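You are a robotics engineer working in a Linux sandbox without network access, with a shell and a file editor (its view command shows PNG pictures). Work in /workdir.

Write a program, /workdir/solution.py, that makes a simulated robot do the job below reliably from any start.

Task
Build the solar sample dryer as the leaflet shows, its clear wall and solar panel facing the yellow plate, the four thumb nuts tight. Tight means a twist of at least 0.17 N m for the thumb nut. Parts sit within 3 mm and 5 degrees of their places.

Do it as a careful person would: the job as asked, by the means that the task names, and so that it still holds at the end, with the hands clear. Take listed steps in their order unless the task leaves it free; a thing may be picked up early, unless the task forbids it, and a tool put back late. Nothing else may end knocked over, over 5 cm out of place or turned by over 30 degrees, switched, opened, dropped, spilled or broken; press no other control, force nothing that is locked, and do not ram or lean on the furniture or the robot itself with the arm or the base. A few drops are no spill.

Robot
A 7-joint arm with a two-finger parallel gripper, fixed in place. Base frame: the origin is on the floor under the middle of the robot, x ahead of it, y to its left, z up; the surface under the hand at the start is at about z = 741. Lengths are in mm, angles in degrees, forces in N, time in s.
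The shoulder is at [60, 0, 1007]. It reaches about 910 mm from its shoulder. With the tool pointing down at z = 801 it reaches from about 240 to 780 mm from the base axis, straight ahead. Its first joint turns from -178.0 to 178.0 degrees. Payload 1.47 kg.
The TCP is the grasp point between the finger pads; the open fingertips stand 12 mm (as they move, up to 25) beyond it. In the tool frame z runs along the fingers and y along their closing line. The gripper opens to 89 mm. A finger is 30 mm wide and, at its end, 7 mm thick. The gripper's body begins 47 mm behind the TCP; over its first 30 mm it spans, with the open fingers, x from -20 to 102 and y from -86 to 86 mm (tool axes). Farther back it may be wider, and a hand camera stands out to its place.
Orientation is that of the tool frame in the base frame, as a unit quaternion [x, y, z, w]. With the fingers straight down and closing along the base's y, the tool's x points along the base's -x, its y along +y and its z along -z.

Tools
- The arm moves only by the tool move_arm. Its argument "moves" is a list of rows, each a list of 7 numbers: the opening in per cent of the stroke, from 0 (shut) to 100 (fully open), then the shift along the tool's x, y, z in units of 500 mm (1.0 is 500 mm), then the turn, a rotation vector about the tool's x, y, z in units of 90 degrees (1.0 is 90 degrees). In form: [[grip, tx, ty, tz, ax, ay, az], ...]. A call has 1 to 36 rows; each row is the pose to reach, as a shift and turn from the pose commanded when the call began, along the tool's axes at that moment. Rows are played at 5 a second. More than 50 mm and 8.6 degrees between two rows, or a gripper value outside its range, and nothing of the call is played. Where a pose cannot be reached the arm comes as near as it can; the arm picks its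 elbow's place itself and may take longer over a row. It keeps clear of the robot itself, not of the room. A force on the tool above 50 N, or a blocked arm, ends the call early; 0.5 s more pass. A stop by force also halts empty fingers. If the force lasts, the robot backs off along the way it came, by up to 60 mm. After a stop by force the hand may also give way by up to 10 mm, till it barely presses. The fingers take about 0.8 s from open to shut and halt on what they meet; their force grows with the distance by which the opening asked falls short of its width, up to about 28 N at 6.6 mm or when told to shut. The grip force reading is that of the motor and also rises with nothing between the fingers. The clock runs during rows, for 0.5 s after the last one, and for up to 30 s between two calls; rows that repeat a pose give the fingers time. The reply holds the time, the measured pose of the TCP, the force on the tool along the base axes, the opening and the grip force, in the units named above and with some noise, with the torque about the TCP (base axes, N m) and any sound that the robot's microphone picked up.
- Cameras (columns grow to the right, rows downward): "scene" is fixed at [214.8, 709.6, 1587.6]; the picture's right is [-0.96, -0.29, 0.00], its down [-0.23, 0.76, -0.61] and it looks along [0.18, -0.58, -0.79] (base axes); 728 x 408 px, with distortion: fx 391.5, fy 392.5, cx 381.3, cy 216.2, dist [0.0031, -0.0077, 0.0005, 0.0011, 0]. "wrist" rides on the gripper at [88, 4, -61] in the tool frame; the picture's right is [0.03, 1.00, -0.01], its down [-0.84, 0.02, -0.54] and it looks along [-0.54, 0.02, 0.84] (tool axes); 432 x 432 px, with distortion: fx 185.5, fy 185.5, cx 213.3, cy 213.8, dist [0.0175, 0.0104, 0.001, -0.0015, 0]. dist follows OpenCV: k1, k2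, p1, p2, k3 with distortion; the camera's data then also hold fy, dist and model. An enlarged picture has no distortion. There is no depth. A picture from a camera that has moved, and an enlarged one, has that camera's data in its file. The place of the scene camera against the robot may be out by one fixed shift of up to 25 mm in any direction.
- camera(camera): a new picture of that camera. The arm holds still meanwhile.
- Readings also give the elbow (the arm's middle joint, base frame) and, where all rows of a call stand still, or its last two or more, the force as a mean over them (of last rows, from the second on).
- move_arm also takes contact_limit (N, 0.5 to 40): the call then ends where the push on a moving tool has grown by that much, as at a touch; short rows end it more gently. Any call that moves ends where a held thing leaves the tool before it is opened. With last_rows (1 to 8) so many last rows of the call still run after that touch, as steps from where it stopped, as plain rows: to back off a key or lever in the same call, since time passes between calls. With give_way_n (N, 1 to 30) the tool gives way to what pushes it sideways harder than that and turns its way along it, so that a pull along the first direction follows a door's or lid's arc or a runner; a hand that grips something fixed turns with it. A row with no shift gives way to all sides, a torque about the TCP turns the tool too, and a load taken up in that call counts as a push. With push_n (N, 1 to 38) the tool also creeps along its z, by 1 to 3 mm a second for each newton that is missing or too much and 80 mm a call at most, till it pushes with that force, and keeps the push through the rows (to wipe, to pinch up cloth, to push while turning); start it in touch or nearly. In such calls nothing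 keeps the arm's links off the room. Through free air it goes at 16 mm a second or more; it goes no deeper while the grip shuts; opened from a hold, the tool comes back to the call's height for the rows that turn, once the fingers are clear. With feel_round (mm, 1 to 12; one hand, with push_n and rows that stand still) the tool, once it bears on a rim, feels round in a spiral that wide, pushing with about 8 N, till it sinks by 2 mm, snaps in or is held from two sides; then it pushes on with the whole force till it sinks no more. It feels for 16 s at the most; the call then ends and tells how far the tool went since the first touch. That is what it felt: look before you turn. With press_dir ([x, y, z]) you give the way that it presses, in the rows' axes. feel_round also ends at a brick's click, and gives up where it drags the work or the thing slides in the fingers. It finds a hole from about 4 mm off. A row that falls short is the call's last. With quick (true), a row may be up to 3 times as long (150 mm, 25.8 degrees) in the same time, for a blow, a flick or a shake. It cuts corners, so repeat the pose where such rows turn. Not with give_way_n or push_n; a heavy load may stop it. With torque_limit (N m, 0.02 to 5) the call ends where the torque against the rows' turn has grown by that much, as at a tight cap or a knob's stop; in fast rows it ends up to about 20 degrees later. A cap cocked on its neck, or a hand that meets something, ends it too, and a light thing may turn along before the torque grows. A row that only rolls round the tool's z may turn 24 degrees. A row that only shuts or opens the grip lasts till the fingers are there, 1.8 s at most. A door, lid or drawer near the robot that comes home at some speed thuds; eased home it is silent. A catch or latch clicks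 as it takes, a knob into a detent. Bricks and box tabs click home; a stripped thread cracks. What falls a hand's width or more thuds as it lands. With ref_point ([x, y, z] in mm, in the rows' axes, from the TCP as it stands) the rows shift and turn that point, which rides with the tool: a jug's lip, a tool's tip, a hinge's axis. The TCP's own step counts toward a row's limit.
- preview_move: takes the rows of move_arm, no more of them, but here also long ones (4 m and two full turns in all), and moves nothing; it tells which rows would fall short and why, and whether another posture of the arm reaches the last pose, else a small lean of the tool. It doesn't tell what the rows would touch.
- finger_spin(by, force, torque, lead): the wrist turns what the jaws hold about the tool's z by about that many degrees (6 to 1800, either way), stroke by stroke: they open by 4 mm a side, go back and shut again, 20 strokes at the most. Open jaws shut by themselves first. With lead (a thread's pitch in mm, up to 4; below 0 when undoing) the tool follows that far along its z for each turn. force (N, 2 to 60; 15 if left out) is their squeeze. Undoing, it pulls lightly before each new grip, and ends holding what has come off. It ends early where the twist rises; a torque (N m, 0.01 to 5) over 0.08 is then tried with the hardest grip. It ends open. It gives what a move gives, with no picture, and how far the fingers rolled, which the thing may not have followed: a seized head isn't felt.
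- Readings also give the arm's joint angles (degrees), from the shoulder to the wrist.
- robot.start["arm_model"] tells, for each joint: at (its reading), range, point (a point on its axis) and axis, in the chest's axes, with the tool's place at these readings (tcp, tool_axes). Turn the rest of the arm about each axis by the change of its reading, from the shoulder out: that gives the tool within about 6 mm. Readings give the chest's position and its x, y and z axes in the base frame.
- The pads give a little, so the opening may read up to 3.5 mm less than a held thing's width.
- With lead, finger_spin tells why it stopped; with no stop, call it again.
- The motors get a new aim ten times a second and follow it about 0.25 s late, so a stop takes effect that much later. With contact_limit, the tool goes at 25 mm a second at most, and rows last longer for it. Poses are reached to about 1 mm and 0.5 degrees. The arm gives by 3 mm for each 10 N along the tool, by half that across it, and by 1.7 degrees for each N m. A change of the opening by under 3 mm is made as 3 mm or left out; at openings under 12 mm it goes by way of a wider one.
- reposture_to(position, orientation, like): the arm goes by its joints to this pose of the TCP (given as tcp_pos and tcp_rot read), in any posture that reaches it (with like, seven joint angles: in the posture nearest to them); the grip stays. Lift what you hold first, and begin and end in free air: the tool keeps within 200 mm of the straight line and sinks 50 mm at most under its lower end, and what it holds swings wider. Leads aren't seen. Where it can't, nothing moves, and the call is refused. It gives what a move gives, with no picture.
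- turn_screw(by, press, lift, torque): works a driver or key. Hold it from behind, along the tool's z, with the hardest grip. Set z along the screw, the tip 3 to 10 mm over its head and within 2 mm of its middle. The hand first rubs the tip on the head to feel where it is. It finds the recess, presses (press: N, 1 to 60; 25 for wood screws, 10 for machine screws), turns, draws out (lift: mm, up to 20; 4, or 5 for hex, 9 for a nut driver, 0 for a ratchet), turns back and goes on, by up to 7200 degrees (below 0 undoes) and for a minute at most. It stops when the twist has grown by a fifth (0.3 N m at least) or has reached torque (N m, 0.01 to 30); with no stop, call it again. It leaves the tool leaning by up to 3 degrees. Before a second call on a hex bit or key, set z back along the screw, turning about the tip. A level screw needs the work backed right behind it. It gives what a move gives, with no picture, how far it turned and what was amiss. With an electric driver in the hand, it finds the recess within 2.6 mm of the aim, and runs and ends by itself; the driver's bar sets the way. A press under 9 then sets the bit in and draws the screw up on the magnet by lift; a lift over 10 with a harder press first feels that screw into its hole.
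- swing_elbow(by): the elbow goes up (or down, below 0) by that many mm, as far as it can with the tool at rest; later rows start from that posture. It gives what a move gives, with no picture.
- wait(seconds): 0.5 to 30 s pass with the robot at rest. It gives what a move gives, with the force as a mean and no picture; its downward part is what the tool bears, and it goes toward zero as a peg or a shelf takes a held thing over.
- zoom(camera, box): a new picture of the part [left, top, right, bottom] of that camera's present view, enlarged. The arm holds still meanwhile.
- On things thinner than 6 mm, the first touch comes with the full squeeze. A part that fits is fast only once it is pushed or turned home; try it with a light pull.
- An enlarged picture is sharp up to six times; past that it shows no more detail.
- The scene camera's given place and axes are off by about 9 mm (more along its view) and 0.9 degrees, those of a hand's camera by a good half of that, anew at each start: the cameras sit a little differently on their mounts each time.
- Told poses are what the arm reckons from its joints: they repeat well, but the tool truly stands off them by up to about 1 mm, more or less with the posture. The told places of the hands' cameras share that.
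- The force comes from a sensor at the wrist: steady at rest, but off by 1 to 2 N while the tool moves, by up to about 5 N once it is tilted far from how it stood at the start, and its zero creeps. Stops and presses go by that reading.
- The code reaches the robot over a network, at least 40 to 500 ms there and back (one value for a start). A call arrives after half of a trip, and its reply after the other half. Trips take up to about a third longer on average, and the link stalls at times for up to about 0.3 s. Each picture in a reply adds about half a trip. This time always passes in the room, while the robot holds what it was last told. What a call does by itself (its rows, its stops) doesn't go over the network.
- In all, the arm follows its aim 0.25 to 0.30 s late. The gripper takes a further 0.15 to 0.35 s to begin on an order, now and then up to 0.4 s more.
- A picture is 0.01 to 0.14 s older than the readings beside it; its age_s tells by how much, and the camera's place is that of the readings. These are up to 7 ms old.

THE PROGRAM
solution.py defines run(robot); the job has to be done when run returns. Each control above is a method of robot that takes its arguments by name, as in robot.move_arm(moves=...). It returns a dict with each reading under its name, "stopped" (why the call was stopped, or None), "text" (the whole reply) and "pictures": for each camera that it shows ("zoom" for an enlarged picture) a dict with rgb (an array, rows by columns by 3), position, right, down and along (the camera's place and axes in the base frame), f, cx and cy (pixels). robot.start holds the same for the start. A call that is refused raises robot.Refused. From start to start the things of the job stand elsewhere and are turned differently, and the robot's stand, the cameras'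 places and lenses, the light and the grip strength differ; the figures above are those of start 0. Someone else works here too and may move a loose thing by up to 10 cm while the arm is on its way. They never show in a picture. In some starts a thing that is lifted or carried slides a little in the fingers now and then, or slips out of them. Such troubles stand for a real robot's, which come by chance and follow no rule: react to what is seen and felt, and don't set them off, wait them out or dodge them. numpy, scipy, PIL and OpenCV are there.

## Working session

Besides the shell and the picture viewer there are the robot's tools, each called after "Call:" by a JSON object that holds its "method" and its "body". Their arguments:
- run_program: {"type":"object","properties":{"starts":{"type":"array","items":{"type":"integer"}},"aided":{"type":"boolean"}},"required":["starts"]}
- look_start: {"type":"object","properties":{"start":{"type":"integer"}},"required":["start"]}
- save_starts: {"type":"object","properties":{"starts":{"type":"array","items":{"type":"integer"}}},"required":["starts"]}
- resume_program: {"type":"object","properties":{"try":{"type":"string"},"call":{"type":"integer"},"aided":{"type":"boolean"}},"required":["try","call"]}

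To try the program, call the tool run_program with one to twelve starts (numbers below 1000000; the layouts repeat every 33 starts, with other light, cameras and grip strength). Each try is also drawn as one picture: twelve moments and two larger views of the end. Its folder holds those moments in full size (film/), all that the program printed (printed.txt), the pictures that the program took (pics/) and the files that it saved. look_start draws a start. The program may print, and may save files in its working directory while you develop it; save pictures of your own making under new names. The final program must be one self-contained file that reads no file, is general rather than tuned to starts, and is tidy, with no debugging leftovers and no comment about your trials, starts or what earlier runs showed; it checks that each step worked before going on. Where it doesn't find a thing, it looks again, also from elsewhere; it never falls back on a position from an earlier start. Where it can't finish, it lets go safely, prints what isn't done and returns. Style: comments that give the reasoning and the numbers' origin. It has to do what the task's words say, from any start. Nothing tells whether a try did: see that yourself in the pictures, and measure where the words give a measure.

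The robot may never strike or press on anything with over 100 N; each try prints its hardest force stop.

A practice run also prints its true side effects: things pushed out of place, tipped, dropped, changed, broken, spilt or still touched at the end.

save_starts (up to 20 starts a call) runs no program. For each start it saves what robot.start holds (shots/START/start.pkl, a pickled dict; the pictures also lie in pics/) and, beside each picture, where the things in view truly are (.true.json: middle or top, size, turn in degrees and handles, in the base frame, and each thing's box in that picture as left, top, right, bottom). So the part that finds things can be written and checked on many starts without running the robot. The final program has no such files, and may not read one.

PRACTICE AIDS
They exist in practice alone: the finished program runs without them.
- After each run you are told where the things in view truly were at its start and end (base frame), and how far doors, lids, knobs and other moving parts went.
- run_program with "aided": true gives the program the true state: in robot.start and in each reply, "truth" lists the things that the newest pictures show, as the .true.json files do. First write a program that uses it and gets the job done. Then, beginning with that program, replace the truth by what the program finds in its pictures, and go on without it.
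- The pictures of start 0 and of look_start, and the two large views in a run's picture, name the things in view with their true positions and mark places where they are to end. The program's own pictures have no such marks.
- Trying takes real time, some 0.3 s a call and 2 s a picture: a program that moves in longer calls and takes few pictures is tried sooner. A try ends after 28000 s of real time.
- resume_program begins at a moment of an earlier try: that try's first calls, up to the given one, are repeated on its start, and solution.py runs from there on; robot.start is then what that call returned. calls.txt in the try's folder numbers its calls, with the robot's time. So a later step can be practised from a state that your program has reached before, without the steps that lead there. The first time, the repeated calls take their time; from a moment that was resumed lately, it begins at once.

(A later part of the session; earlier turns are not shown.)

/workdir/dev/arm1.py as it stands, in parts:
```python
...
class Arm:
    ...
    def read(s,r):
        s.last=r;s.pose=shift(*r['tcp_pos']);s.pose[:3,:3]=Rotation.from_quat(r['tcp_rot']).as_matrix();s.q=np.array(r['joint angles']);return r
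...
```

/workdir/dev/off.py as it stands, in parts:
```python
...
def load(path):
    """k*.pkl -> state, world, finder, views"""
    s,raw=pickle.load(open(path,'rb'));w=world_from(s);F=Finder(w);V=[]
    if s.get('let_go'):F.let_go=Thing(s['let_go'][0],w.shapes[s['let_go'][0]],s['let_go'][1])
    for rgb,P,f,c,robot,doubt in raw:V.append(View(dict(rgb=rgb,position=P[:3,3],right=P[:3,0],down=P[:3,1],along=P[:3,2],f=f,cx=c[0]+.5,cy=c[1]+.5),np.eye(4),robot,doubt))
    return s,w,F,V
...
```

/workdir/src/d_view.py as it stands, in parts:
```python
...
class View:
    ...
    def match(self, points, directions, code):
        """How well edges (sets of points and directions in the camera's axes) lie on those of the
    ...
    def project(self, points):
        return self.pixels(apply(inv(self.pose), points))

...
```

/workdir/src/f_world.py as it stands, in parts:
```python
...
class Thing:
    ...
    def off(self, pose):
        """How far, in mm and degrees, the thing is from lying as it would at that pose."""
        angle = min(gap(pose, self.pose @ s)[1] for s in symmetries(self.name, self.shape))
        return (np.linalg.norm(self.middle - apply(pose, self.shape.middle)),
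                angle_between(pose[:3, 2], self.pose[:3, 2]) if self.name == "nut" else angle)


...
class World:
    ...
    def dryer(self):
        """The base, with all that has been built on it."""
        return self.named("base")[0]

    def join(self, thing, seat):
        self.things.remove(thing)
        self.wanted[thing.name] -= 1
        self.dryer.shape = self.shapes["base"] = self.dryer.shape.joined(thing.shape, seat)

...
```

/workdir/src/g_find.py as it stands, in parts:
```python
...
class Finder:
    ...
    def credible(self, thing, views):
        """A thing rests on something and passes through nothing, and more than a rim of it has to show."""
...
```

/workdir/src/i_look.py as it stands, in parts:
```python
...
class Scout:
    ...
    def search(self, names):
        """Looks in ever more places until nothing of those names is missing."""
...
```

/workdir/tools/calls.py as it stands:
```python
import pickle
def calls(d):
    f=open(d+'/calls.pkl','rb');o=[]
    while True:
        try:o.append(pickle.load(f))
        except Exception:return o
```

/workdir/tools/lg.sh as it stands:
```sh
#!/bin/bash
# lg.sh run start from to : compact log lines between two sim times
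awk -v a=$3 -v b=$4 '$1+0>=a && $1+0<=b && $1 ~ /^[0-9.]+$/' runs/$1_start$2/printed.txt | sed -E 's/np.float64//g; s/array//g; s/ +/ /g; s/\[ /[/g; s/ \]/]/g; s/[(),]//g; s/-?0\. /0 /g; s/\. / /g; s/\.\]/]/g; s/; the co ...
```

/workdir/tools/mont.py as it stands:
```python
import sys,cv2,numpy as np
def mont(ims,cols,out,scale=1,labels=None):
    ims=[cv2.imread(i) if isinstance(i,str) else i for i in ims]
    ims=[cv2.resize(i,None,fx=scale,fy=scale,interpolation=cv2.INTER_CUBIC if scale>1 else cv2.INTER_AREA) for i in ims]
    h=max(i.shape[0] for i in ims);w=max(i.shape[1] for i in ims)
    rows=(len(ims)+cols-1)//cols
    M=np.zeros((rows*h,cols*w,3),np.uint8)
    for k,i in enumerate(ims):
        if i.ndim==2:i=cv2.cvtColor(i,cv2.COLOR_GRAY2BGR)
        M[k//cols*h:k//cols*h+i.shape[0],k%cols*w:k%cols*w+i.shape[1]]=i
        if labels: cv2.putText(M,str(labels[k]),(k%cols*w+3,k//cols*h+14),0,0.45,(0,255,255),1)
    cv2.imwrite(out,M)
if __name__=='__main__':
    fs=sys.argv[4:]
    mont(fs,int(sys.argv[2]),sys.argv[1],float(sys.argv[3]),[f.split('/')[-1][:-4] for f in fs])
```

```bash
cd /workdir && cat src/g_find.py
```

```text
# ---------------------------------------------------------------------------------------------
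# Finding things: each straight edge in a picture suggests poses, and the rest of the shape's
# edges vote on them
# ---------------------------------------------------------------------------------------------

class Sought:
    """A shape, prepared for trying many poses quickly."""

    LOOKS = unit([d for d in itertools.product(range(-2, 3), repeat=3) if max(map(abs, d)) == 2])

    def __init__(self, name, shape):
        self.shape, self.rests = shape, rests(name, shape)
        shuffled = shape.edges[np.random.default_rng(0).permutation(len(shape.edges))]
        self.edges = shuffled[:160].astype(np.float32)
        self.shown = np.array([~hidden(self.edges[:, :3], shape.middle + 400 * look, shape.boxes)
                               for look in self.LOOKS])
        self.symmetries = symmetries(name, shape)
        self.sides, covered = [], np.zeros((0, 2, 3))
        for side in [*shape.sides, *shape.sides[:, ::-1]]:
            telling = np.linalg.norm(side[1] - side[0]) > (25 if shape.radius > 58 else 5)
            if telling and not (np.abs(covered - side).max((1, 2)) < 0.5).any():
                self.sides.append(side)
                covered = np.r_[covered, [apply(s, side) for s in self.symmetries]]

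    def votes(self, poses, views, count):
        """A rough score for each pose, from `count` of the edge points."""
        total, weight = np.zeros(len(poses)), np.full(len(poses), 0.2 * count)
        middles = poses[:, :3, :3] @ self.shape.middle + poses[:, :3, 3]
        for view in views:
            spare = self.shape.radius * view.f / 600
            beyond = np.abs(view.project(middles) - view.size / 2) - view.size / 2
            near = np.flatnonzero((beyond < spare).all(1))
            for some in np.array_split(near, len(near) // 3000 + 1) if len(near) else []:
                looks = np.einsum("nij,ni->nj", poses[some, :3, :3], view.eye - middles[some])
                seen = (inv(view.pose) @ poses[some]).astype(np.float32)
                turns = seen[:, :3, :3].transpose(0, 2, 1)
                match, length = view.match(self.edges[:count, :3] @ turns + seen[:, None, :3, 3],
                                           self.edges[:count, 3:] @ turns, view.coarse_code)
                length = length * self.shown[(looks @ self.LOOKS.T).argmax(1), :count]
                total[some] += (match * length).sum(1)
                weight[some] += length.sum(1)
        return total / weight

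    def best(self, poses, views, count, keep):
        return poses[np.argsort(-self.votes(poses, views, count))[:keep]]

    def resting_on(self, floor, view, strokes):
        """Poses, at rest on a floor of that height, that put a side of the shape on a stroke."""
        rays, poses = np.r_[strokes, strokes[:, ::-1]], [np.zeros((0, 4, 4))]
        rays = rays[(rays[..., 2] < -0.2).all(1)]
        for rest, side in itertools.product(self.rests, self.sides):
            a, b = apply(rest, side)
            if hidden(side.mean(0)[None], apply(inv(rest), [0, 0, 900]), self.shape.boxes)[0]:
                continue
            depths = (floor + np.array([a[2], b[2]]) - view.eye[2]) / rays[..., 2]
            ends = view.eye + rays * depths[..., None]
            run = (ends[:, 1] - ends[:, 0]) * [1, 1, 0]
            full = np.hypot(*(b - a)[:2])
            short = full - np.linalg.norm(run, axis=1)
            # A piece of a level side will do, if it begins at the side's end.
            fits = (short > -2.5) & (short < (0.62 * full if abs(a[2] - b[2]) < 1 else 5))
            starts = ends[fits, 0] - unit(run[fits]) * np.minimum(short[fits, None] / 2, 1.2)
            yaws = heading(run[fits].T) - heading(b - a)
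            poses.append(from_twists(starts, yaws[:, None] * UP) @ shift(*-a) @ rest)
        return np.concatenate(poses)

    def along(self, start, end):
        """Poses, at any slant, that put a side of the shape on this line in space."""
        poses = [np.zeros((0, 4, 4))]
        for (p, q), (a, b) in itertools.product([(start, end), (end, start)], self.sides):
            short = np.linalg.norm(b - a) - np.linalg.norm(q - p)
            if -3 < short < 0.62 * np.linalg.norm(b - a):
                way = unit(q - p)
                lever = np.linalg.norm(np.cross(self.edges[:, :3] - a, unit(b - a)), axis=1).max()
                rolls = np.arange(0, 360, np.clip(np.degrees(4 / lever), 2.5, 12))
                poses.append(from_twists(p - way * min(short / 2, 1.2), rolls[:, None] * way)
                             @ turn_onto(b - a, way) @ shift(*-a))
        return np.concatenate(poses)

    def distinct(self, poses, count):
        """The first so many of the poses that differ by more than the shape's symmetries."""
        corners = self.shape.middle + CORNERS[[0, 3, 5, 6]] * self.shape.size / 2
        kept, marks = [], np.zeros((0, 4, 3))
        for pose in poses:
            if not (np.linalg.norm(marks - apply(pose, corners), axis=2).max(1) < 7).any():
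                kept.append(pose)
                marks = np.r_[marks, [apply(pose @ s, corners) for s in self.symmetries]]
                if len(kept) == count:
                    break
        return kept


def lines_in_space(views, bench, known):
    """The ends of the straight edges that several pictures agree on, and that lie on none of the
    known boxes; the clearest first."""
    lines = [np.zeros((0, 2, 3))]
    for a, b in itertools.combinations(views, 2):
        if np.linalg.norm(a.eye - b.eye) > 260:
            continue
        # A stroke and its camera span a plane; the edge is where two such planes meet.
        planes_a, planes_b = (unit(np.cross(v.strokes[:, 0], v.strokes[:, 1])) for v in (a, b))
        depths = (planes_b @ (b.eye - a.eye)) / (a.strokes @ planes_b.T + 1e-9)
        heights = a.eye[2] + a.strokes[..., 2:] * depths - bench
        i, j = np.nonzero(((heights > -4) & (heights < 220)).all(1) & (np.abs(planes_a @ planes_b.T) < 0.99))
        ends = a.eye + a.strokes[i] * depths[i, :, j][..., None]
        run = b.strokes[j, 1:] - b.strokes[j, :1]
        low, high = np.sort(dot(unit(ends - b.eye) - b.strokes[j, :1], run) / dot(run, run)).T
        shared, spanned = np.minimum(high, 1) - np.maximum(low, 0), np.maximum(high, 1) - np.minimum(low, 0)
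        lines.append(ends[shared > 0.6 * spanned])
    lines = np.concatenate(lines)[:30000]
    if not len(lines):
        return []
    runs = lines[:, 1:] - lines[:, :1]
    points, support = lines[:, :1] + np.linspace(0.05, 0.95, 9)[:, None] * runs, 0
    for view in views:
        seen, directions = apply(inv(view.pose), points), unit(runs) @ view.pose[:3, :3]
        match, length = view.match(seen, directions, view.coarse_code)
        support = support + ((match - 0.35) * (length > 0)).mean(1)
    return [lines[k] for k in np.argsort(-support * np.linalg.norm(runs[:, 0], axis=1)**0.3)[:2000]
            if np.median(distances(points[k], known)) > 2]


class Finder:
    FOUND = 0.28  # even a blurred, grainy camera matches a true pose better than this
    EXPECTED = 0.2  # less will do where no wide search has had the chance to fit noise

    def __init__(self, world):
        self.world = world
        self.doubted = []  # things that a close look did not bear out
        self.let_go = None  # the part that last left the fingers, as it was then in the base's axes

    def homes(self, name):
        """Where the kit's stands would hold a part, with the play that they leave it."""
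        world, stand, places = self.world, None, []
        if name.endswith("wall"):
            stand, places = "rack", [shift(x, y, RACK_FLOOR) @ turn(x=lean) for y, _ in RACK_SLOTS
                                     for x in (-2, 0, 2) for lean in ticks(6, 1.5)]
        elif name == "mast":
            stand, places = "holder", [shift(z=HOLDER_FLOOR)]
        elif name == "panel":
            stand, places = "holder", [shift(0, PEG_Y, PEG_TOP - PANEL_BORE) @ turn(z=yaw)
                                       for yaw in range(0, 360, 90)]
        poses = [thing.pose @ scaled(place, world.scale) for thing in world.named(stand) for place in places]
        poses = list(self.vacant(np.reshape(poses, (-1, 4, 4)), world.shapes[name]))
        if self.let_go and self.let_go.name == name:  # a rod, a groove or a socket may have guided its fall
            falls = [base.pose @ raised(self.let_go.pose, -depth) for base in world.named("base")
                     for depth in np.arange(-4, self.let_go.skin[:, 2].min(), 2)]
            poses += [pose for pose in falls if world.room(world.shapes[name], pose, world.things) < 1]
        return np.reshape(poses, (-1, 4, 4))

    def suggestions(self, sought, views, lines):
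        """Poses that the pictures' strokes, and those lines in space, suggest; the best first."""
        poses = []
        for view, (middle, radius) in itertools.product(views, self.world.floors()):
            if radius == np.inf or view.shows(middle + 0.5 * radius * CORNERS).any():
                some = sought.resting_on(middle[2], view, view.strokes)
                some = some[np.hypot(*(some[:, :2, 3] - middle[:2]).T) < radius]
                poses.append(sought.best(some, [view], 60, 100))
        slanted = (some for line in lines if len(some := sought.along(*line)))
        poses += [sought.best(some, views, 60, 20) for some in itertools.islice(slanted, 100)]
        return self.vacant(sought.best(np.concatenate(poses), views, 160, 3000), sought.shape)[:800]

    def brassy(self, sought, views, count):
        """Poses at the spots, just over a floor, that are yellower than their surroundings. A nut
        on its rim shows few clear edges, but brass is the deepest colour in the kit."""
        spots = []
        for view, (middle, radius) in itertools.product(views, self.world.floors()):
            rows, columns = np.nonzero((view.yellow == cv2.dilate(view.yellow, np.ones((15, 15))))
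                                       & (view.yellow > packed(0.02)))
            rays = view.rays(np.c_[columns, rows])
            points = view.eye + rays * (middle[2] + 12 - view.eye[2]) / np.minimum(rays[:, 2:], -0.01)
            spots += list(points[np.hypot(*(points - middle)[:, :2].T) < radius])
        spots, known = np.reshape(spots, (-1, 3)), self.known_boxes()
        spots, poses = spots[distances(spots, known) > 3], []
        if len(spots):
            shown = np.array([view.shows(spots, known) for view in views])
            values = np.array([sample(view.yellow, view.project(spots[None]))[0] for view in views])
            spots = spots[np.argsort(-(values * shown).sum(0) / (shown.sum(0) + 1))]
        while len(spots) and len(poses) < count * len(sought.rests):
            for rest in sought.rests:
                pose = shift(*spots[0] - [*apply(rest, sought.shape.middle)[:2], 12]) @ rest
                yaws = range(0, 360, 15 if abs(rest[2, 2]) < 0.9 else 360)
                some = variations(pose, shift(*spots[0]), ticks(6, 1.5), ticks(6, 1.5), [0], [0], [0], yaws)
                poses.append(max(sought.best(some, views, 160, 25), key=lambda p: self.world.agreement(
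                    Thing("nut", sought.shape, p), views).evidence))
            spots = spots[np.linalg.norm(spots - spots[0], axis=1) > 15]
        return poses

    def vacant(self, poses, shape):
        """The poses that don't put the shape's middle where a known thing is."""
        middles = poses[:, :3] @ np.r_[shape.middle, 1]
        vacant = distances(middles, self.known_boxes()) > 1
        for thing in self.world.things:
            vacant &= np.linalg.norm(middles - thing.middle, axis=1) > 10
        return poses[vacant]

    def known_boxes(self):
        return [b for thing in self.world.things for b in thing.boxes]

    def find(self, name, views, count, lines):
        """Up to so many things of that name besides the known ones, each with its agreement."""
        shapes, at_home = self.world.shapes, []
        # A short wall would fit on a long one's edges and the other way round, so both are tried.
        rivals = ["black wall" if name == "louvred wall" else "louvred wall"] if name.endswith("wall") else []
        for rival in [name] + rivals:
            sought = Sought(rival, shapes[rival])
            poses = sought.distinct(sought.best(self.homes(rival), views, 160, 120), 10)
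            at_home += [Thing(rival, shapes[rival], pose) for pose in poses]
        found = [(thing, seen) for thing, seen in self.confirm(at_home, [], views) if thing.name == name]
        if len(found) < count or lines:
            sought = Sought(name, shapes[name])
            untried = self.suggestions(sought, views, lines)
            for batch in range(3):  # one strong line in the room can draw a whole batch to itself
                poses = sought.distinct(untried, 3 * count + 6)
                for pose in poses:
                    untried = untried[np.linalg.norm(untried[:, :3, 3] - pose[:3, 3], axis=1) > 50]
                if name == "nut" and not batch:
                    poses += self.brassy(sought, views, count + 3)
                guesses = [Thing(name, shapes[name], pose) for pose in poses]
                found = self.confirm([thing for thing, _ in found], guesses, views)
                if len(found) >= count:
                    break
        if _S.get("verbose"): log("  cand", name, *["|" * (k == count) + "%.2f/%.1f" % s[:2] for k, (t, s) in enumerate(found[:count + 2])])  #DBG
        return found[:count]

    def confirm(self, at_home, astray, views):
        """Those of the guessed things that hold up when they are fitted; the surest first."""
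        world, found = self.world, []
        for thing in at_home + astray + [twin for guess in astray for twin in world.twins(guess)]:
            if thing.name == "base" and dot(thing.pose[:3, 1], world.rear) < 0:
                thing.pose = thing.pose @ turn(z=180)  # pushed aside, it still faces much the same way
            seen = world.refit(thing, self.showing(thing, views))
            doubts = sum(max(old.off(thing.pose)) < 6 for old in self.doubted if old.name == thing.name)
            if doubts < 3 and (seen.sureness > self.EXPECTED if thing in at_home
                               else seen.sureness > self.FOUND and self.credible(thing, views)):
                found.append((thing, seen))
        # Of readings of the same edges, the true one explains most and would not topple.
        kept = []
        found.sort(key=lambda pair: -pair[1].evidence * world.poise(pair[0]))
        for thing, seen in found:
            if all(distances(thing.skin, other.boxes).min() > -1 for other, _ in kept):
                kept.append((thing, seen))
        return sorted(kept, key=lambda pair: -pair[1].sureness)

    def credible(self, thing, views):
        """A thing rests on something and passes through nothing, and more than a rim of it has to show."""
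        world = self.world
        if abs(world.room(thing.shape, thing.pose, world.things)) > 3.5:
            return False
        if thing.name == "leaflet":  # too large for one picture, but its edges are very clear
            return world.agreement(thing, views).match > 0.6
        return any(world.agreement(thing, [view]).sights > 0.4 for view in views)

    def doubt(self, thing, pose):
        """Forgets a thing that proved not to be at that pose, or of no use there."""
        self.doubted.append(Thing(thing.name, thing.shape, pose))
        self.world.things.remove(thing)

    def spot_base(self, view):
        """The base as one picture shows it, with its evidence. Its size isn't known yet, so its
        distance is left free."""
        world, best = self.world, (None, 0)
        sought = Sought("base", world.shapes["base"])
        poses = np.concatenate([sought.resting_on(ROUGH_BENCH + d, view, view.strokes) for d in ticks(48, 6)])
        strips = [[(x, y, DECK) for x in ticks(45, 3)] for y in (-82.5, -65)]  # on the plate, and beside it
        poses = sought.distinct(sought.best(poses, [view], 160, 200), 4)
        for pose, yaw in itertools.product(poses, (0, 180)):
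            base = Thing("base", sought.shape, pose @ turn(z=yaw))
            world.fit(base, [view], (4, 4, 10, 1, 1, 2), (4, 3, 2, 1))
            seen = world.agreement(base, [view])
            plate, deck = (view.colours(apply(base.pose, np.multiply(s, world.scale))) + 20 for s in strips)
            if seen.match > self.FOUND and seen.evidence > best[1] and len(plate) and len(deck):
                red, _, blue = np.median(plate, 0) / np.median(deck, 0)
                if red > 1.3 and red > 1.2 * blue:
                    best = base, seen.evidence
        return best

    @staticmethod
    def showing(thing, views):
        return [view for view in views if view.shows(thing.skin[::5]).any()]

    def take_stock(self, views, fallen=False):
        """Forgets things that are no longer in their places, and finds missing ones. With
        `fallen`, it also looks for things that lean on others."""
        known = list(self.world.things)
        unseen = [thing for thing in known if not self.still_there(thing, views)]
        self.find_missing(views, fallen)  # a fallen part may be all that hides them
        if gone := [thing for thing in unseen if not self.still_there(thing, views)]:
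            log("forget", [(thing.name, thing.middle) for thing in gone])  #DBG
            self.world.things = [thing for thing in known if thing not in gone]
            self.find_missing(views, fallen)
        self.name_long_walls(views)

    def still_there(self, thing, views):
        views, pose = self.showing(thing, views), thing.pose
        if (thing.name == "leaflet" or self.world.agreement(thing, views).sights < 1.2
                or self.world.refit(thing, views, 6, 5).match > self.FOUND):
            return True
        thing.pose = pose
        return False

    def find_missing(self, views, fallen):
        world, unexplained, explained = self.world, views, 0
        for name in world.missing():
            for thing in world.things[explained:]:
                others = world.round_about(thing)
                unexplained = [view.without(thing.shape, thing.pose, others) for view in unexplained]
            explained = len(world.things)
            lines = lines_in_space(unexplained, world.bench, self.known_boxes()) if fallen else []
            found = self.find(name, unexplained, world.wanted[name] - len(world.named(name)), lines)
            log("found", name, [(t.middle.round(), round(angle_between(t.pose[:3, 2], UP)), np.array(s[:2])) for t, s in found])  #DBG
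            world.things += [thing for thing, _ in found]

    def name_long_walls(self, views):
        """The black and the clear wall have one shape; the darker is the black one."""
        walls, tones = self.world.named("black wall", "clear wall"), []
        for wall in walls:
            points, others = wall.middle + 0.98 * (wall.skin - wall.middle), self.world.round_about(wall)
            tones.append(np.concatenate([view.colours(points, others) for view in views]))
        if len(walls) == 2 and min(map(len, tones)) > 100:
            log("wall tones", [np.median(t) for t in tones])  #DBG
            darker = int(np.median(tones[1]) < np.median(tones[0]))
            walls[darker].name, walls[1 - darker].name = "black wall", "clear wall"
```

```bash
cd /workdir && F=" (keep|host|hold|down|placed|sits|scene|align|wall tones) "; tools/lg.sh 036 146 470 1330 125 | grep -vE "$F" | sed 's/louvred wall/lou/' | awk '!/look/ || ++n%2==0' | head -75
```

```text
 474.1 SABOTAGE lou 42 67
 476.7 TROUBLE the lou slipped out
 485.4 reposture [23.7 3.1 30.4 111.1 -2.3 50.3 1.8]
 490.0 found lou [[427 289 757] 90 [0.93 4.45]]
 525.1 look screen [-0.1 0.1 -0.1 0 0 -0] [0.68 0.64]
 534.0 shoved screen [0.6 -0.1 0.1] None
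 547.2 found screen [[338 443 750] 0 [0.76 5.97]]
 547.2 plan lou [1 214 2.7 [47 493 769 -32 -14 -67] 38 214 4.1 [46 655 836 -25 42 31] 38 60 3.2 [42 644 844 42 16 -6
 581.9 look lou [0 0.1 -0.1 0 0 -0] [1.05 0.85]
 590.4 shoved lou [0.9 -0.8 2.3] None
 602.7 found lou [[416 313 757] 90 [0.85 5.45]]
 602.7 plan lou [0 228 4.0 [46 490 770 -41 -18 113] 33 228 2.9 [50 599 836 -22 32 -145] 33 60 3.3 [45 585 844 41 18 
 633.7 look lou [-0.1 0 0 0 0 -0] [1.02 1.04]
 639.0 width 81.6 81.94 [0.61 0.21 0.13]
 687.4 reposture [11.8 27.3 46.6 117.2 -86 40.2 -75.9]
 695.3 plan lou [0 60 3.2 [45 585 847 41 18 -58] 69 60 2.9 [42 633 828 40 20 117] 69 0 0.3 [46 659 819 0 0 -59] 33 0
 702.1 TROUBLE the lou is not where it was seen
 713.8 found lou [[436 453 791] 89 [0.42 5.31]]
 713.8 plan lou [0 60 3.1 [46 568 844 42 19 -56] 40 60 2.9 [42 631 828 40 20 117] 40 0 0.2 [46 658 819 0 0 -59] 4 0 
 732.1 look lou [1.6 -0.2 -0.8 -0.1 -2 -0.2] [0.44]
 739.3 width 6.8 3.63 [6.17 2.43 0.23]
 741.4 TROUBLE the fingers did not shut squarely on the lou
 743.0 reposture [74 25.3 -50.3 107.8 69.5 73.5 -108.7]
 756.0 plan lou [0 83 2.2 [49 589 848 32 14 -53] 40 83 5.5 [42 629 787 49 25 117] 40 0 0.2 [46 658 819 0 0 -59] 4 0 
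 769.8 look lou [-0.5 -0.6 -6.1 0.3 1 0.8] [0.28]
 769.8 TROUBLE the lou is not where it was seen
 781.2 found lou [[443 454 789] 90 [0.57 4.23]]
 781.2 plan lou [0 62 2.3 [46 568 845 30 18 -59] 69 62 3.7 [42 631 826 49 25 117] 69 0 0.2 [46 658 819 0 0 -59] 33 0
 801.8 look lou [0.3 0.6 -0.2 0 -0.2 -0.4] [0.73 0.78]
 807.0 width 3.6 3.63 [0.65 -0.08 0.39]
 828.6 plan lou [0 0 0.2 [48 629 818 0 0 -57] 32 0 0.0 [40 465 835 0 0 15]]
 838.8 look lou [0.5 0.5 -0.5 0.3 -0.3 -0.1] [0.75 0.78]
 844.0 width 3.6 3.63 [0.55 -0.1 0.14]
 865.5 STEP lou
 865.5 reposture [75.7 10.7 -28.4 120.5 6.6 50.5 17.8]
 870.3 plan lou [0 0 0.2 [46 659 819 0 0 -59] 33 0 0.0 [21 452 835 0 0 -5]]
 876.0 look lou [0.1 -0.2 0.3 0.4 0.4 0.2] [0.77 0.81]
 881.2 width 3.6 3.63 [0.51 0.05 0.23]
 886.0 SABOTAGE lou 20 101
 889.4 TROUBLE the lou slipped out
 901.0 found lou [[524 520 789] 30 [0.76 4.68]]
 901.0 plan lou [9 4 1.9 [51 645 826 36 -9 132] 14 4 0.3 [21 456 837 -2 -20 -5]]
 901.0 plan lou [11 4 2.0 [47 631 826 36 -11 128] 14 4 0.3 [21 456 837 -2 -20 -5]]
 901.0 plan lou [13 4 2.3 [44 640 826 35 -13 125] 14 4 0.3 [21 456 837 -2 -20 -5]]
 935.6 look lou [0.3 0.2 -0.1 -0.1 0 -0.1] [0.84 0.88]
 946.2 shoved lou [0.5 -0.4 0.3] stopped in row 5: the force on the tool changed by as much as was asked; the comman
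 959.2 found lou [[750 444 737] 87 [0.49 1.83]]
 959.2 TROUBLE the lou can't be got at
 988.6 found lou [[810 286 852] 31 [0.59 1.91]]
 988.6 plan lou [0 240 6.8 [18 785 862 40 51 71] 56 240 6.3 [48 634 832 -33 51 33] 56 23 2.3 [43 631 800 37 26 -64] 
1008.1 look lou [0.7 -0.6 -0.1 0.6 0 0.4] [0.54 0.21]
1008.1 TROUBLE the lou is not where it was seen
1021.6 found lou [[870 225 923] 152 [0.54 1.46]]
1021.6 plan lou [0 190 8.2 [14 826 932 55 44 59] 54 190 5.0 [47 636 811 -27 43 33] 54 23 2.3 [43 631 800 37 26 -64] 
1038.6 look lou [-0.4 -0.7 0.1 -0.3 0 -0] [0.54 0.32]
1044.2 width 0.0 81.94 [0.47 -0.17 0.08]
1046.5 TROUBLE the fingers did not shut squarely on the lou
1051.4 reposture [35 -3.7 -26 128.6 -3.6 22.4 2.7]
1062.8 forget ['lou' [872.78 222.25 919.81]]
1062.8 found lou [[1197 110 734] 90 [0.37 1.06]]
1062.8 TROUBLE the lou can't be got at
1080.7 found lou [[854 152 735] 95 [0.6  0.92]]
1080.7 TROUBLE the lou can't be got at
1098.5 found lou [[853 152 737] 91 [0.77 0.72]]
1098.5 plan lou [4 188 4.2 [7 724 755 7 32 168] 46 188 6.4 [47 636 811 -33 51 32] 46 23 2.3 [43 631 800 37 26 -64] 5
1098.5 plan lou [3 224 3.1 [9 685 751 5 25 -9] 41 224 4.7 [48 628 834 -30 47 -147] 41 12 1.6 [44 615 802 33 13 -59] 
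1098.5 plan lou [2 224 3.2 [13 691 751 3 26 -6] 41 224 4.7 [48 628 834 -30 47 -147] 41 12 1.6 [44 615 802 33 13 -59]
1098.5 TROUBLE the lou can't be got at
1129.6 found lou [[854 152 737] 91 [0.65 0.58]]
1129.6 TROUBLE the lou can't be got at
1151.7 found lou []
1163.5 reposture [59.7 -38.7 27 133.9 20.4 70.5 -18.1]
1172.3 reposture [50.7 -38 -25.7 134 -19.1 69.9 17.3]
1181.1 reposture [-27.2 -38.4 -26.9 133.6 -20.4 70.7 18.6]
1201.0 reposture [-20.1 10.1 28.6 97.8 -7.7 43.5 5.1]
```

```bash
cd /workdir && cat > dev/last_round.py <<'EOF'
"""last_round.py out RUN:START:time ... : crops of the scene picture of the first look round after each time"""
__name__='x'
exec(open('dev/off.py').read())
import re
files=[]
for a in sys.argv[2:]:
    r,s,t=a.split(':');d=f'runs/{r}_start{s}'
    L=[l.split() for l in open(d+'/printed.txt') if re.match(r' *[\d.]+ (keep|found) ',l)]
    i=next(i for i,l in enumerate(L) if l[1]=='keep' and float(l[0])>=float(t));k=int(L[i][2])
    st,w,F,V=load(glob.glob(d+'/k%02d_*.pkl'%k)[0])
    m=re.search(r'array\(\[ *([-\d.]+), *([-\d.]+), *([-\d.]+)\]',' '.join(L[i+1])) if i+1<len(L) else None
    p=np.array(m.groups(),float) if m else w.dryer.middle
    for j,v in enumerate(V[-2:]):
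        c=v.project(p[None])[0];h=110*v.f/np.linalg.norm(v.eye-p)
        im=cv2.warpAffine(v.rgb,np.array([[200/h,0,200-c[0]*200/h],[0,200/h,200-c[1]*200/h]]),(400,400))
        files.append(f'v/r_{s}_{t}_{j}.jpg');cv2.imwrite(files[-1],im[...,::-1])
mont(sys.argv[1],4,1,files)
EOF
python dev/last_round.py v/m.png 036:146:478 036:146:890 036:146:1050 036:133:497 036:133:1063 036:142:482 036:142:764 036:143:428
```

```text
[ WARN:0@2.695] global loadsave.cpp:275 findDecoder imread_('m'): can't open/read file: check file path/integrity
[ WARN:0@2.695] global loadsave.cpp:275 findDecoder imread_('p'): can't open/read file: check file path/integrity
[ WARN:0@2.695] global loadsave.cpp:275 findDecoder imread_('n'): can't open/read file: check file path/integrity
[ WARN:0@2.695] global loadsave.cpp:275 findDecoder imread_('g'): can't open/read file: check file path/integrity
Traceback (most recent call last):
  File "/workdir/dev/last_round.py", line 17, in <module>
    mont(sys.argv[1],4,1,files)
    ~~~~^^^^^^^^^^^^^^^^^^^^^^^
  File "/workdir/tools/mont.py", line 4, in mont
    ims=[cv2.resize(i,None,fx=scale,fy=scale,interpolation=cv2.INTER_CUBIC if scale>1 else cv2.INTER_AREA) for i in ims]
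                                                                              ^^^^^^^
TypeError: '>' not supported between instances of 'list' and 'int'
```

View /workdir/v/m.png

```text
The path /workdir/v/m.png does not exist. Please provide a valid path.
```

```bash
cd /workdir
head -3 tools/mont.py; python tools/mont.py v/m.png 4 1 $(ls -tr v/r_*.jpg | tail -16) && echo ok
```

```text
import sys,cv2,numpy as np
def mont(ims,cols,out,scale=1,labels=None):
    ims=[cv2.imread(i) if isinstance(i,str) else i for i in ims]
ok
```

View /workdir/v/m.png

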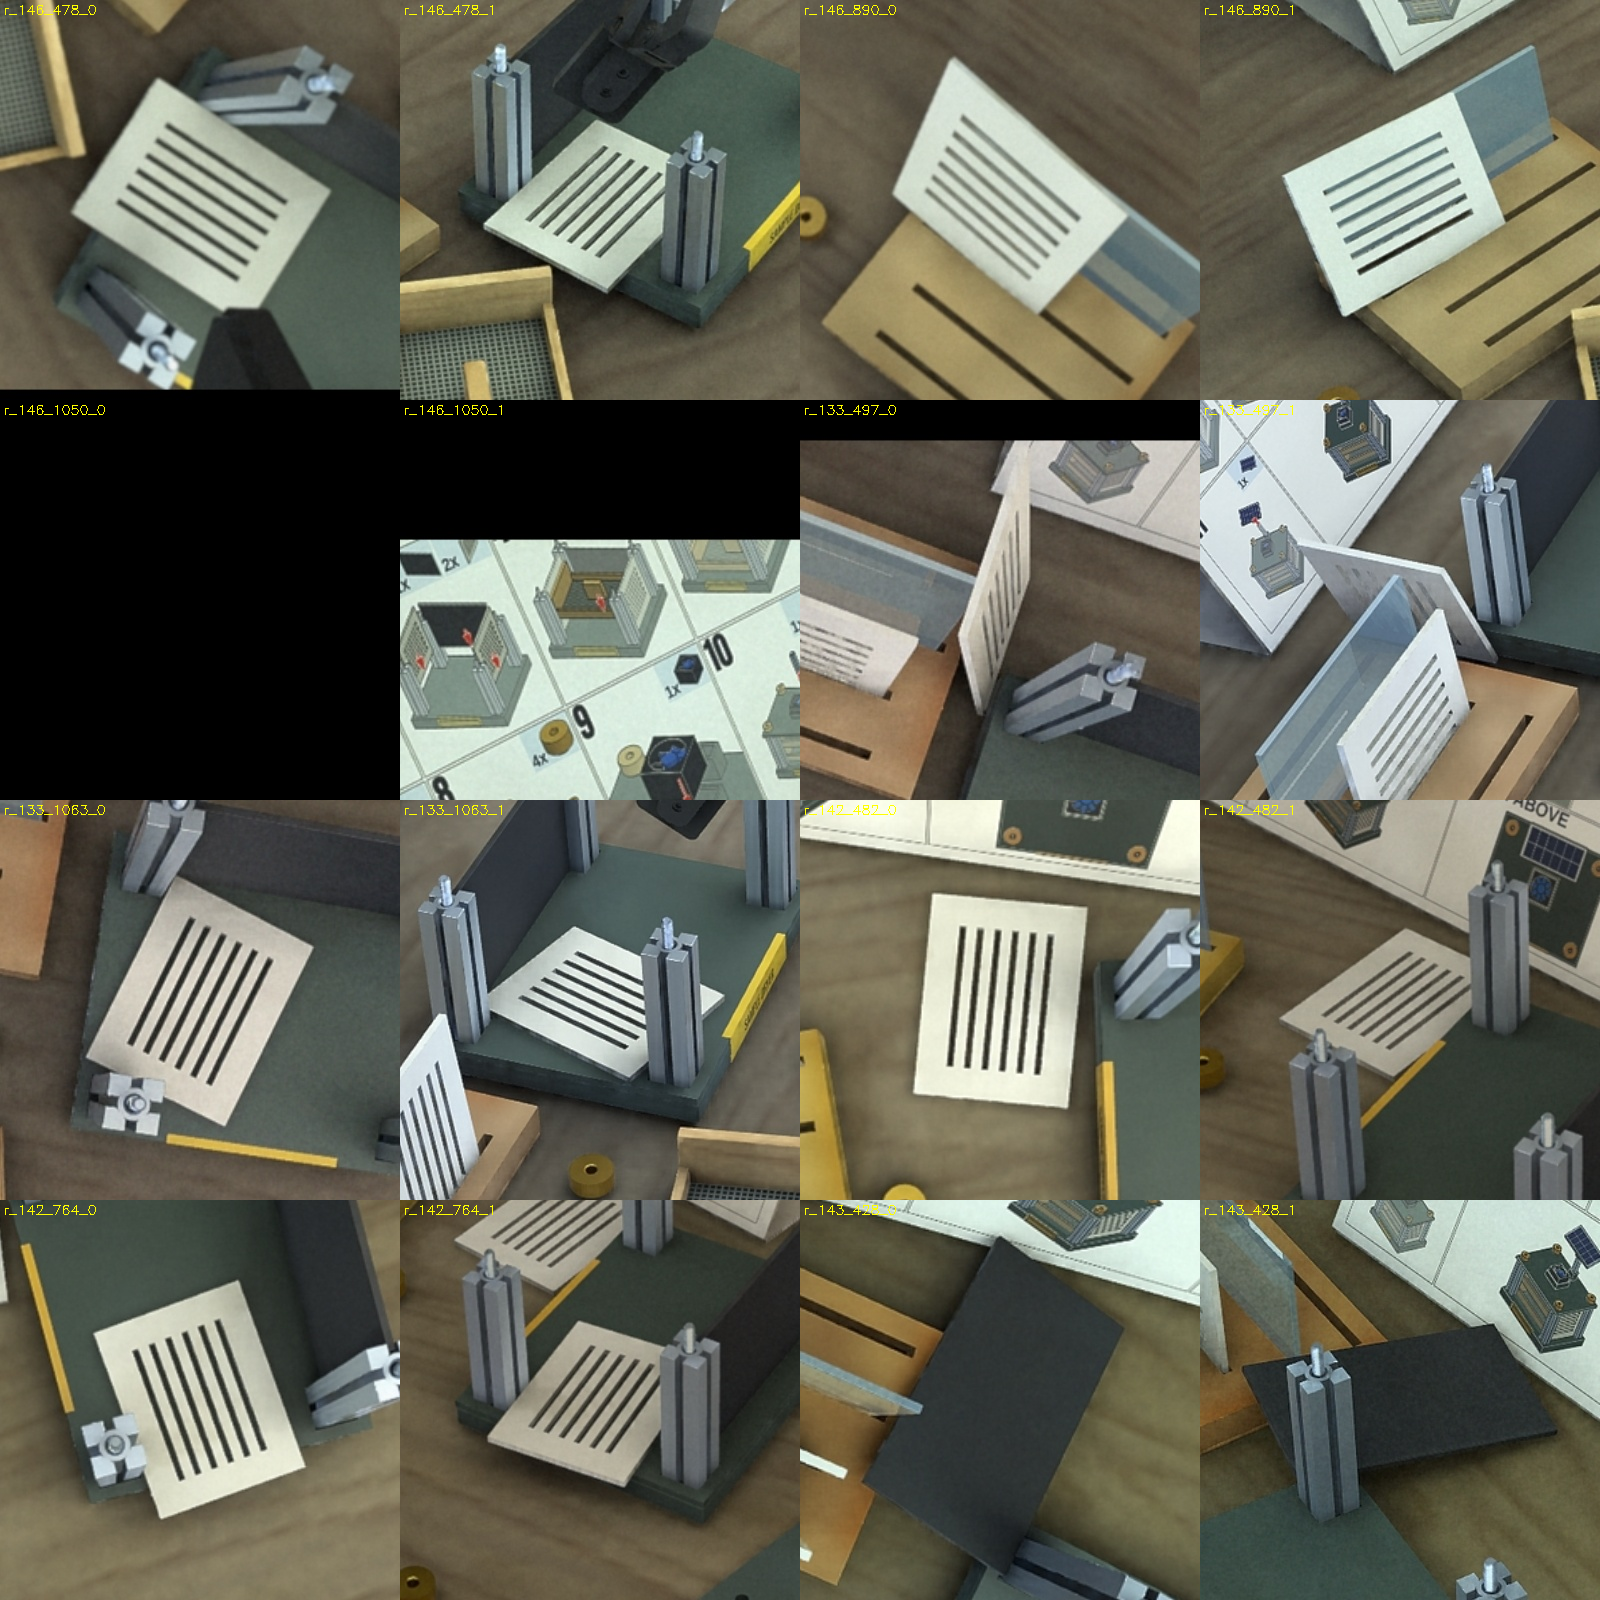

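```bash
cd /workdir
sed -i 's/^mont(sys.argv\[1\],4,1,files)/mont(files,4,sys.argv[1],0.75)/' dev/last_round.py
F=" (keep|host|placed|sits|scene|align|wall tones) "; tools/lg.sh 036 61 1399 1560 190 | grep -vE "$F" | sed 's/louvred wall/lou/; s/stopped in row/row/; s/the force on the tool/F/' ; echo; tools/lg.sh 036 146 639 715 150 | grep -vE "$F"; ls runs/036_start146 | grep -E "^d0(3[5-9]|4[0-5])" | tr '\n' ' '
```

```text
1399.7 SABOTAGE clear wall 29 109
1402.3 TROUBLE the clear wall slipped out
1403.3 reposture [56.4 55.2 27.3 35.3 -13.6 87.4 -59.6]
1417.8 found clear wall [[282 624 770] 90 [0.68 5.85]]
1417.8 plan clear wall [0 131 4.4 [70 660 787 39 22 -61] 69 131 3.5 [70 668 831 -19 34 -151] 69 10 2.0 [66 664 837 43 15 -62] 33 10 1.8 [49 439 853 -45 1 -91]]
1435.3 look clear wall [0.1 -0.3 0.1 0 0 -0] [0.87]
1437.5 look clear wall [-0.1 0 0.2 0 0 -0] [0.84 0.88]
1443.7 width 85.5 85.59 [-1.28 -3.43 3.77]
1452.9 hold [1.5 0 2.1 0.3 0.2 -0.2] 0.66 0.77 [1.5 2.1 0.2]
1457.6 down [-0.9 0.5 0.3 0.3 0.2 0] [-1.5 -2.2 -0.3]
1462.2 reposture [107.2 36.1 -38.6 110.4 -14.1 8 -127.2]
1470.8 plan clear wall [0 10 2.0 [66 664 839 43 15 -62] 33 10 1.8 [49 439 853 -45 1 -91]]
1475.5 look clear wall [3.1 6.4 -7.7 -0.6 -1.3 1.5] [0.36]
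1477.5 look clear wall [3.2 -4 -1.2 -8.7 -4.1 -0.3] [0.15 0.36]
1480.5 met [57.53 -6.85 -46.48 -3.42 -1.81 3.2] [0.4 -1 -0.6] row 2: F changed by as much as was asked; the commanded pose now lies on the row's line as far al
1481.7 met [58.38 -6.68 -46.1 -2.72 -2.05 2.99] [0.4 -1 -0.5] row 1: F changed by as much as was asked; the commanded pose now lies on the row's line as far al
1481.7 TROUBLE the fingers met something
1487.5 true up [1.83 0.72]
1488.3 trued [0.86 0.23]
1496.3 forget ['clear wall' [297.51 625.31 826.63]]
1496.3 found clear wall [[522 648 804] 29 [0.47 2.19]]
1496.3 plan clear wall [0 193 6.2 [52 769 813 -57 37 -51] 55 193 4.8 [69 695 790 -23 43 28] 55 10 2.0 [65 696 837 43 14 -64] 15 10 1.8 [49 438 853 -45 1 -91]]
1521.4 look clear wall [-8.9 1.7 -2.9 -0.4 -0.7 -1.4] [0.39]
1523.1 stopped row 4: the arm was blocked [24.4 0.4] [-1.5 -2 -0.2] 
1523.1 TROUBLE the arm did not get where it was sent
1529.6 true up [2.06 0.27]
1530.5 trued [1.39 0.27]
1538.5 plan clear wall [0 143 7.0 [54 781 809 -57 36 -49] 55 143 4.5 [69 699 829 -23 43 28] 55 10 2.0 [65 696 836 43 14 -64] 15 10 1.8 [49 438 853 -45 1 -91]]
1548.6 look clear wall [-4.8 4.3 -1.9 1.4 0.3 -0.4] [0.52]
1550.5 stopped row 5: the arm was blocked [17.4 0.4] [-1.4 -2.2 -0.5] 
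1550.5 TROUBLE the arm did not get where it was sent

 639.0 width 81.6 81.94 [0.61 0.21 0.13]
 652.6 hold [-0.3 0.1 0.3 0 0.1 -0] 0.92 0.92 [-0.3 0.3 0.1]
 656.9 down [-3.1 0.7 0 0 -0.2 0.1] [-0.4 -0.1 -0.3]
 661.0 down [-2.4 0.8 0.2 0 -0.1 -0.2] [0.1 0.5 0.9]
 662.2 hold [0.1 -0.1 -0.2 0 0.4 0.2] 0.83 0.83 [0.1 -0.2 0.4]
 666.5 down [-3.3 1.1 -0.4 0.2 0.2 0.1] [0 -0.2 0.2]
 670.5 down [-3 1 -0.6 0.1 -0.1 0] [0 -0.6 0.3]
 674.8 hold [-0.3 0.1 0.1 0.1 0.4 -0.1] 0.89 0.89 [-0.9 0.4 0.9]
 678.1 down [-16.3 1.4 0.5 0 -0.1 -0.2] [0.4 -0.1 0.5]
 682.8 down [-1.9 1.2 0.3 0.1 0 -0.2] [-0.2 -0.1 -0.1]
 687.4 reposture [11.8 27.3 46.6 117.2 -86 40.2 -75.9]
 695.3 plan louvred wall [0 60 3.2 [45 585 847 41 18 -58] 69 60 2.9 [42 633 828 40 20 117] 69 0 0.3 [46 659 819 0 0 -59] 33 0 0.0 [40 464 835 0 0 15]]
 702.1 look louvred wall [-1.9 -6.4 1.5 7.4 0.7 -1.1] [0.17]
 702.1 TROUBLE the louvred wall is not where it was seen
 713.8 found louvred wall [[436 453 791] 89 [0.42 5.31]]
 713.8 plan louvred wall [0 60 3.1 [46 568 844 42 19 -56] 40 60 2.9 [42 631 828 40 20 117] 40 0 0.2 [46 658 819 0 0 -59] 4 0 0.0 [40 465 835 0 0 15]]
d035_pick_screen.jpg d036_round.jpg d037_round.jpg d038_pick_louvred_wall.jpg d039_round.jpg d040_round.jpg d041_pick_louvred_wall.jpg d042_over_louvred_wall.jpg d043_over_louvred_wall.jpg d044_over_louvred_wall.jpg d045_over_louvred_wall.jpg 
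```

```bash
cd /workdir && sed -n 1,95p src/i_look.py
```

```text
# ---------------------------------------------------------------------------------------------
# Getting about and looking round
# ---------------------------------------------------------------------------------------------

class Scout:
    def __init__(self, robot):
        self.robot = robot
        self.arm = Arm(robot)
        self.cameras = Cameras(robot, self.arm)
        self.world = World()
        self.finder = Finder(self.world)
        self.eyes = ["wrist"]  # the cameras that are calibrated
        self.held, self.hold, self.held_width = None, None, 0.0  # hold: the part's pose on the tool
        self.retries = 0  # each one moves the viewpoints, so that a second look shows something new
        _S["job"] = self; note_truth(robot.start)  #DBG

    def move(self, poses, **options):
        """Plays poses like Arm.play, and raises Trouble if the held part has gone."""
        arrived = self.arm.play(poses, **options)
        if self.held and ("left the tool" in (self.arm.reply["stopped"] or "")
                          or self.arm.width < 0.4 * self.held_width):
            part = self.part_with()
            self.world.things.remove(part)
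            raise Trouble(f"the {part.name} slipped out", part.middle)
        return arrived

    def part_with(self):
        part, self.held = self.held, None
        part.pose = self.arm.pose @ self.hold
        self.finder.let_go = Thing(part.name, part.shape, inv(self.world.dryer.pose) @ part.pose)
        return part

    def rooms(self, poses):
        """The room round the hand, and what it holds, at each of these poses."""
        boxes = self.cameras.hand(max(self.arm.width, self.arm.opening))
        body = Body(boxes + (placed(self.hold, self.held.shape.boxes) if self.held else []))
        return (self.world.room(body, pose, self.world.besides(self.held)) for pose in poses)

    def travel(self, goal):
        """Rises as far as needed, sweeps round the robot and comes down on the goal."""
        start = self.arm.aim
        for height in min(start[2, 3], goal[2, 3]) + np.arange(0, 400, 25):
            up, down = ([end] + [eased(end, h) for h in np.arange(height, end[2, 3], -35)[::-1]]
                        for end in (start, goal))
            way = round_robot(up[-1], down[-1])
            if all(room > 20 for room in self.rooms(up[-1:] + way)):
                break
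        sabotage(self, up[1:] + way + down[::-1] + [goal])  #DBG
        if not self.move(up[1:] + way + down[::-1] + [goal]):
            raise Trouble("the arm did not get where it was sent", self.arm.pose[:3, 3])
        self.arm.true_up()

    def hover(self, pose, least):
        """Travels to the lowest free place that lies at least so far over a pose."""
        poses = [eased(raised(withdrawn(pose, 25), -25), pose[2, 3] + h) for h in range(least, 300, 12)]
        self.travel(next((p for p, room in zip(poses, self.rooms(poses)) if room > 12), poses[-1]))

    def place_camera(self, point, yaw, lean):
        """The tool pose that puts the hand's camera at that point."""
        pose = pointing_down([0, 0, 0], yaw, lean)
        return shift(*point - apply(pose, self.cameras.mount[:3, 3])) @ pose

    def vantage(self, eye, target):
        """An easy tool pose with the camera at `eye`, in which the hand hides little round the target."""
        ring, hand = target + 90 * CORNERS * [1, 1, 0.3], self.cameras.hand(STROKE)

        def cost(pose):
            seen = apply(inv(pose @ self.cameras.mount), ring)
            lost = (np.abs(seen[:, :2]).max(1) > seen[:, 2]) | hidden(ring, eye, placed(pose, hand))
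            return (lost.mean() + strain(pose)**4 + angle_between(seen.mean(0), UP) / 200
                    + np.abs(posture(pose)[0][[4, 6]]) @ [1 / 150, 1 / 400])

        return min((self.place_camera(eye, bearing_of(eye)[0] + roll, lean)
                    for roll in ticks(90, 30) for lean in range(0, 50, 8)), key=cost)

    def raise_elbow(self, aloft=False):
        """The arm picks its elbow's place itself. Once that has wandered, reach can't be foretold."""
        if abs(self.arm.joints[2]) > 25 or abs(self.arm.joints[4]) > 125:
            log("reposture", self.arm.joints)  #DBG
            bearing = to_polar(self.arm.aim)[0]
            high = self.place_camera(at_bearing(bearing, 500, self.world.bench + 420), bearing, 23)
            if self.world.things and not aloft:
                with suppress(Trouble):  # with its elbow astray, the arm may fall a little short
                    self.travel(high)
            self.arm.reposture(high)

    def sweep(self, bearings, distance, height, lean, margin):
        """Pictures of the bench from an arc round the robot."""
        views = []
        for bearing in np.add(bearings, wrap(9 * self.retries, 24)):
            self.raise_elbow(aloft=bool(views))
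            spot = at_bearing(bearing, distance, self.world.bench)
            self.travel(self.place_camera(spot + height * UP, bearing, lean))
            views.append(self.cameras.view("wrist", spot, margin))
            views[-1].doubt = 0.5  # the arm's own error changes along the arc
```

```bash
cd /workdir && F=" (keep|host|hold|placed|sits|scene|align|wall tones|true up|trued) "; S='s/louvred wall/lou/; s/stopped in row/row/; s/the force on the tool.*/F/'; tools/lg.sh 036 133 497 1022 110 | grep -vE "$F" | sed "$S" | awk '!(/plan/ && $1==p){print} {p=$1}' | grep -v "^ *[0-9.]* look.*\[0.[6-9][0-9]*\]$" | head -64
```

```text
 508.3 found lou [[480 456 793] 90 [0.66 4.84]]
 534.2 look lou [0.2 -0.1 -0.1 0.1 0 0.1] [0.97 0.91]
 539.6 width 82.8 83.03 [0.12 0.08 -0.18]
 554.8 down [-16.3 2 0 -0.3 -0.1 -0.3] [0.1 -1.5 -1]
 559.2 down [-16.3 1.9 -0.2 -0.1 0 0] [-0.1 -0.6 -0.4]
 563.6 down [-16.3 2.4 -0.7 -0.1 0 0] [0.5 -1.5 -0.6]
 568.0 down [-16.2 2.7 -0.3 -0.1 0 0] [0 -1.4 -0.6]
 576.5 down [-16.5 2.4 -0.4 -0.1 0 0.2] [-0.1 -1.2 -0.7]
 580.9 down [-16.6 2 -0.1 -0.1 0 0.2] [-0.3 -1.4 0]
 585.3 down [-16.6 2.2 -0.5 -0.1 0 0.2] [0.4 -1.5 -0.6]
 589.7 down [-16.6 2.5 0 -0.1 0 0.2] [-0.1 -1.2 -0.6]
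 598.2 down [-16.5 2 0.1 -0.1 -0.1 -0] [0.1 -1.2 -0.3]
 602.6 down [-16.4 1.4 0 -0.1 -0.1 -0.1] [0.4 -1.7 -0.4]
 607.0 down [-16.5 2.2 0 -0.1 -0.1 -0] [0.2 -1.1 -0.4]
 611.4 down [-16.4 1.9 0 -0.2 -0.2 -0] [0.1 -1.2 -0.5]
 619.8 down [-16.3 1.5 -0.4 -0.2 0 0] [0.4 -1.3 -0.3]
 624.1 down [-16.3 1.8 0.2 -0.2 0 0] [0.1 -1.1 -0.2]
 628.5 down [-16.3 1.8 -0.3 0 0 -0.1] [0.3 -1.3 -0.5]
 632.9 down [-16.4 1.6 -0.7 -0.2 0 0] [0 -1.4 -0.5]
 641.6 down [-16.3 1.5 -0.2 -0.1 -0.1 -0.2] [0.1 -1.5 -0.6]
 646.0 down [-16.3 1.6 -0.4 0 -0.1 -0] [0.3 -1.1 -0.7]
 650.4 down [-16.3 1.6 -0.3 0 -0.1 -0] [0.3 -1.2 -0.7]
 654.8 down [-16.3 1.4 0.1 0 -0.1 -0] [0.1 -0.9 -0.8]
 664.6 down [-2.7 0.6 -0.1 0 0.2 -0.2] [0.7 -0.6 -0.3]
 669.1 down [-2.2 0.7 -0.1 0 0.1 -0.4] [1 -0.4 0]
 674.3 plan lou [0 6 3.9 [62 553 808 -60 -17 112] 33 6 0.8 [43 526 848 -1 -28 -1]]
 684.2 look lou [1.1 -0.2 0.6 0.2 -0.6 -0.5] [0.68 0.82]
 689.2 met [3.89 1.02 -2.86 -0.06 0.02 -0.28] [-2.4 -2.7 -0.3] row 3: F
 690.8 met [1.58 1.41 -1.51 -0.28 0.01 -0.41] [-4 -2.5 -0.1] row 1: F
 690.8 TROUBLE the fingers met something
 706.9 plan lou [0 60 3.1 [52 545 855 42 12 -83] 46 60 2.7 [63 563 838 -42 -15 -70] 46 0 0.3 [57 547 
 721.0 look lou [0.6 1.9 6.2 0.2 -0.6 2.3] [0.38]
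 723.3 look lou [-0.9 -1.6 -3.3 -0.2 -2.2 -1.5] [0.5 0.86]
 729.0 width 6.0 3.68 [-2.51 -3.67 1.73]
 731.2 TROUBLE the fingers did not shut squarely on the lou
 733.1 reposture [154.9 -36.4 -106.3 113.2 7.9 48.7 -97.3]
 749.4 forget ['lou' [368.88 466.65 801.18]]
 749.4 found lou [[594 530 747] 93 [0.48 2.14]]
 786.0 look lou [0.1 0.2 -0.2 0.1 -0.1 -0] [0.76 0.78]
 792.0 width 3.6 3.68 [0.27 -0.04 0.1]
 810.1 down [-0.2 -0.4 1.1 0 0 -0.2] [0.4 1.1 0.3]
 817.4 STEP lou
 817.4 TROUBLE the lou can't be got at
 847.2 found lou [[717 430 876] 90 [0.47 1.97]]
 875.3 look lou [6.4 11 -0.2 0 0 0] [0]
 875.3 TROUBLE the lou is not where it was seen
 888.9 found lou [[832 310 864] 152 [0.49 1.98]]
 907.2 look lou [4.1 -1.2 1.6 -1.2 -0.3 -0.8] [0.35]
 909.5 look lou [1.3 -3.1 0.7 -1.1 -0.3 -0.9] [0.28 0.25]
 909.5 TROUBLE the lou is not where it was seen
 915.1 reposture [51.5 -13.6 -33.7 135.7 -17.1 24.2 12.7]
 928.2 found lou [[830 323 869] 90 [0.5  1.86]]
 963.6 look lou [0.6 0.3 0.2 0.1 0 -0] [0.65 0.62]
 974.6 shoved lou [-0.7 1.5 0.1] None
 989.9 found lou [[701 439 864] 151 [0.38 3.85]]
1010.9 look lou [0.4 2.3 0.3 1.4 0.1 -0.2] [0.58 0.54]
1017.2 width 0.0 83.03 [-0.5 1.61 0.42]
1019.6 TROUBLE the fingers did not shut squarely on the lou
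```

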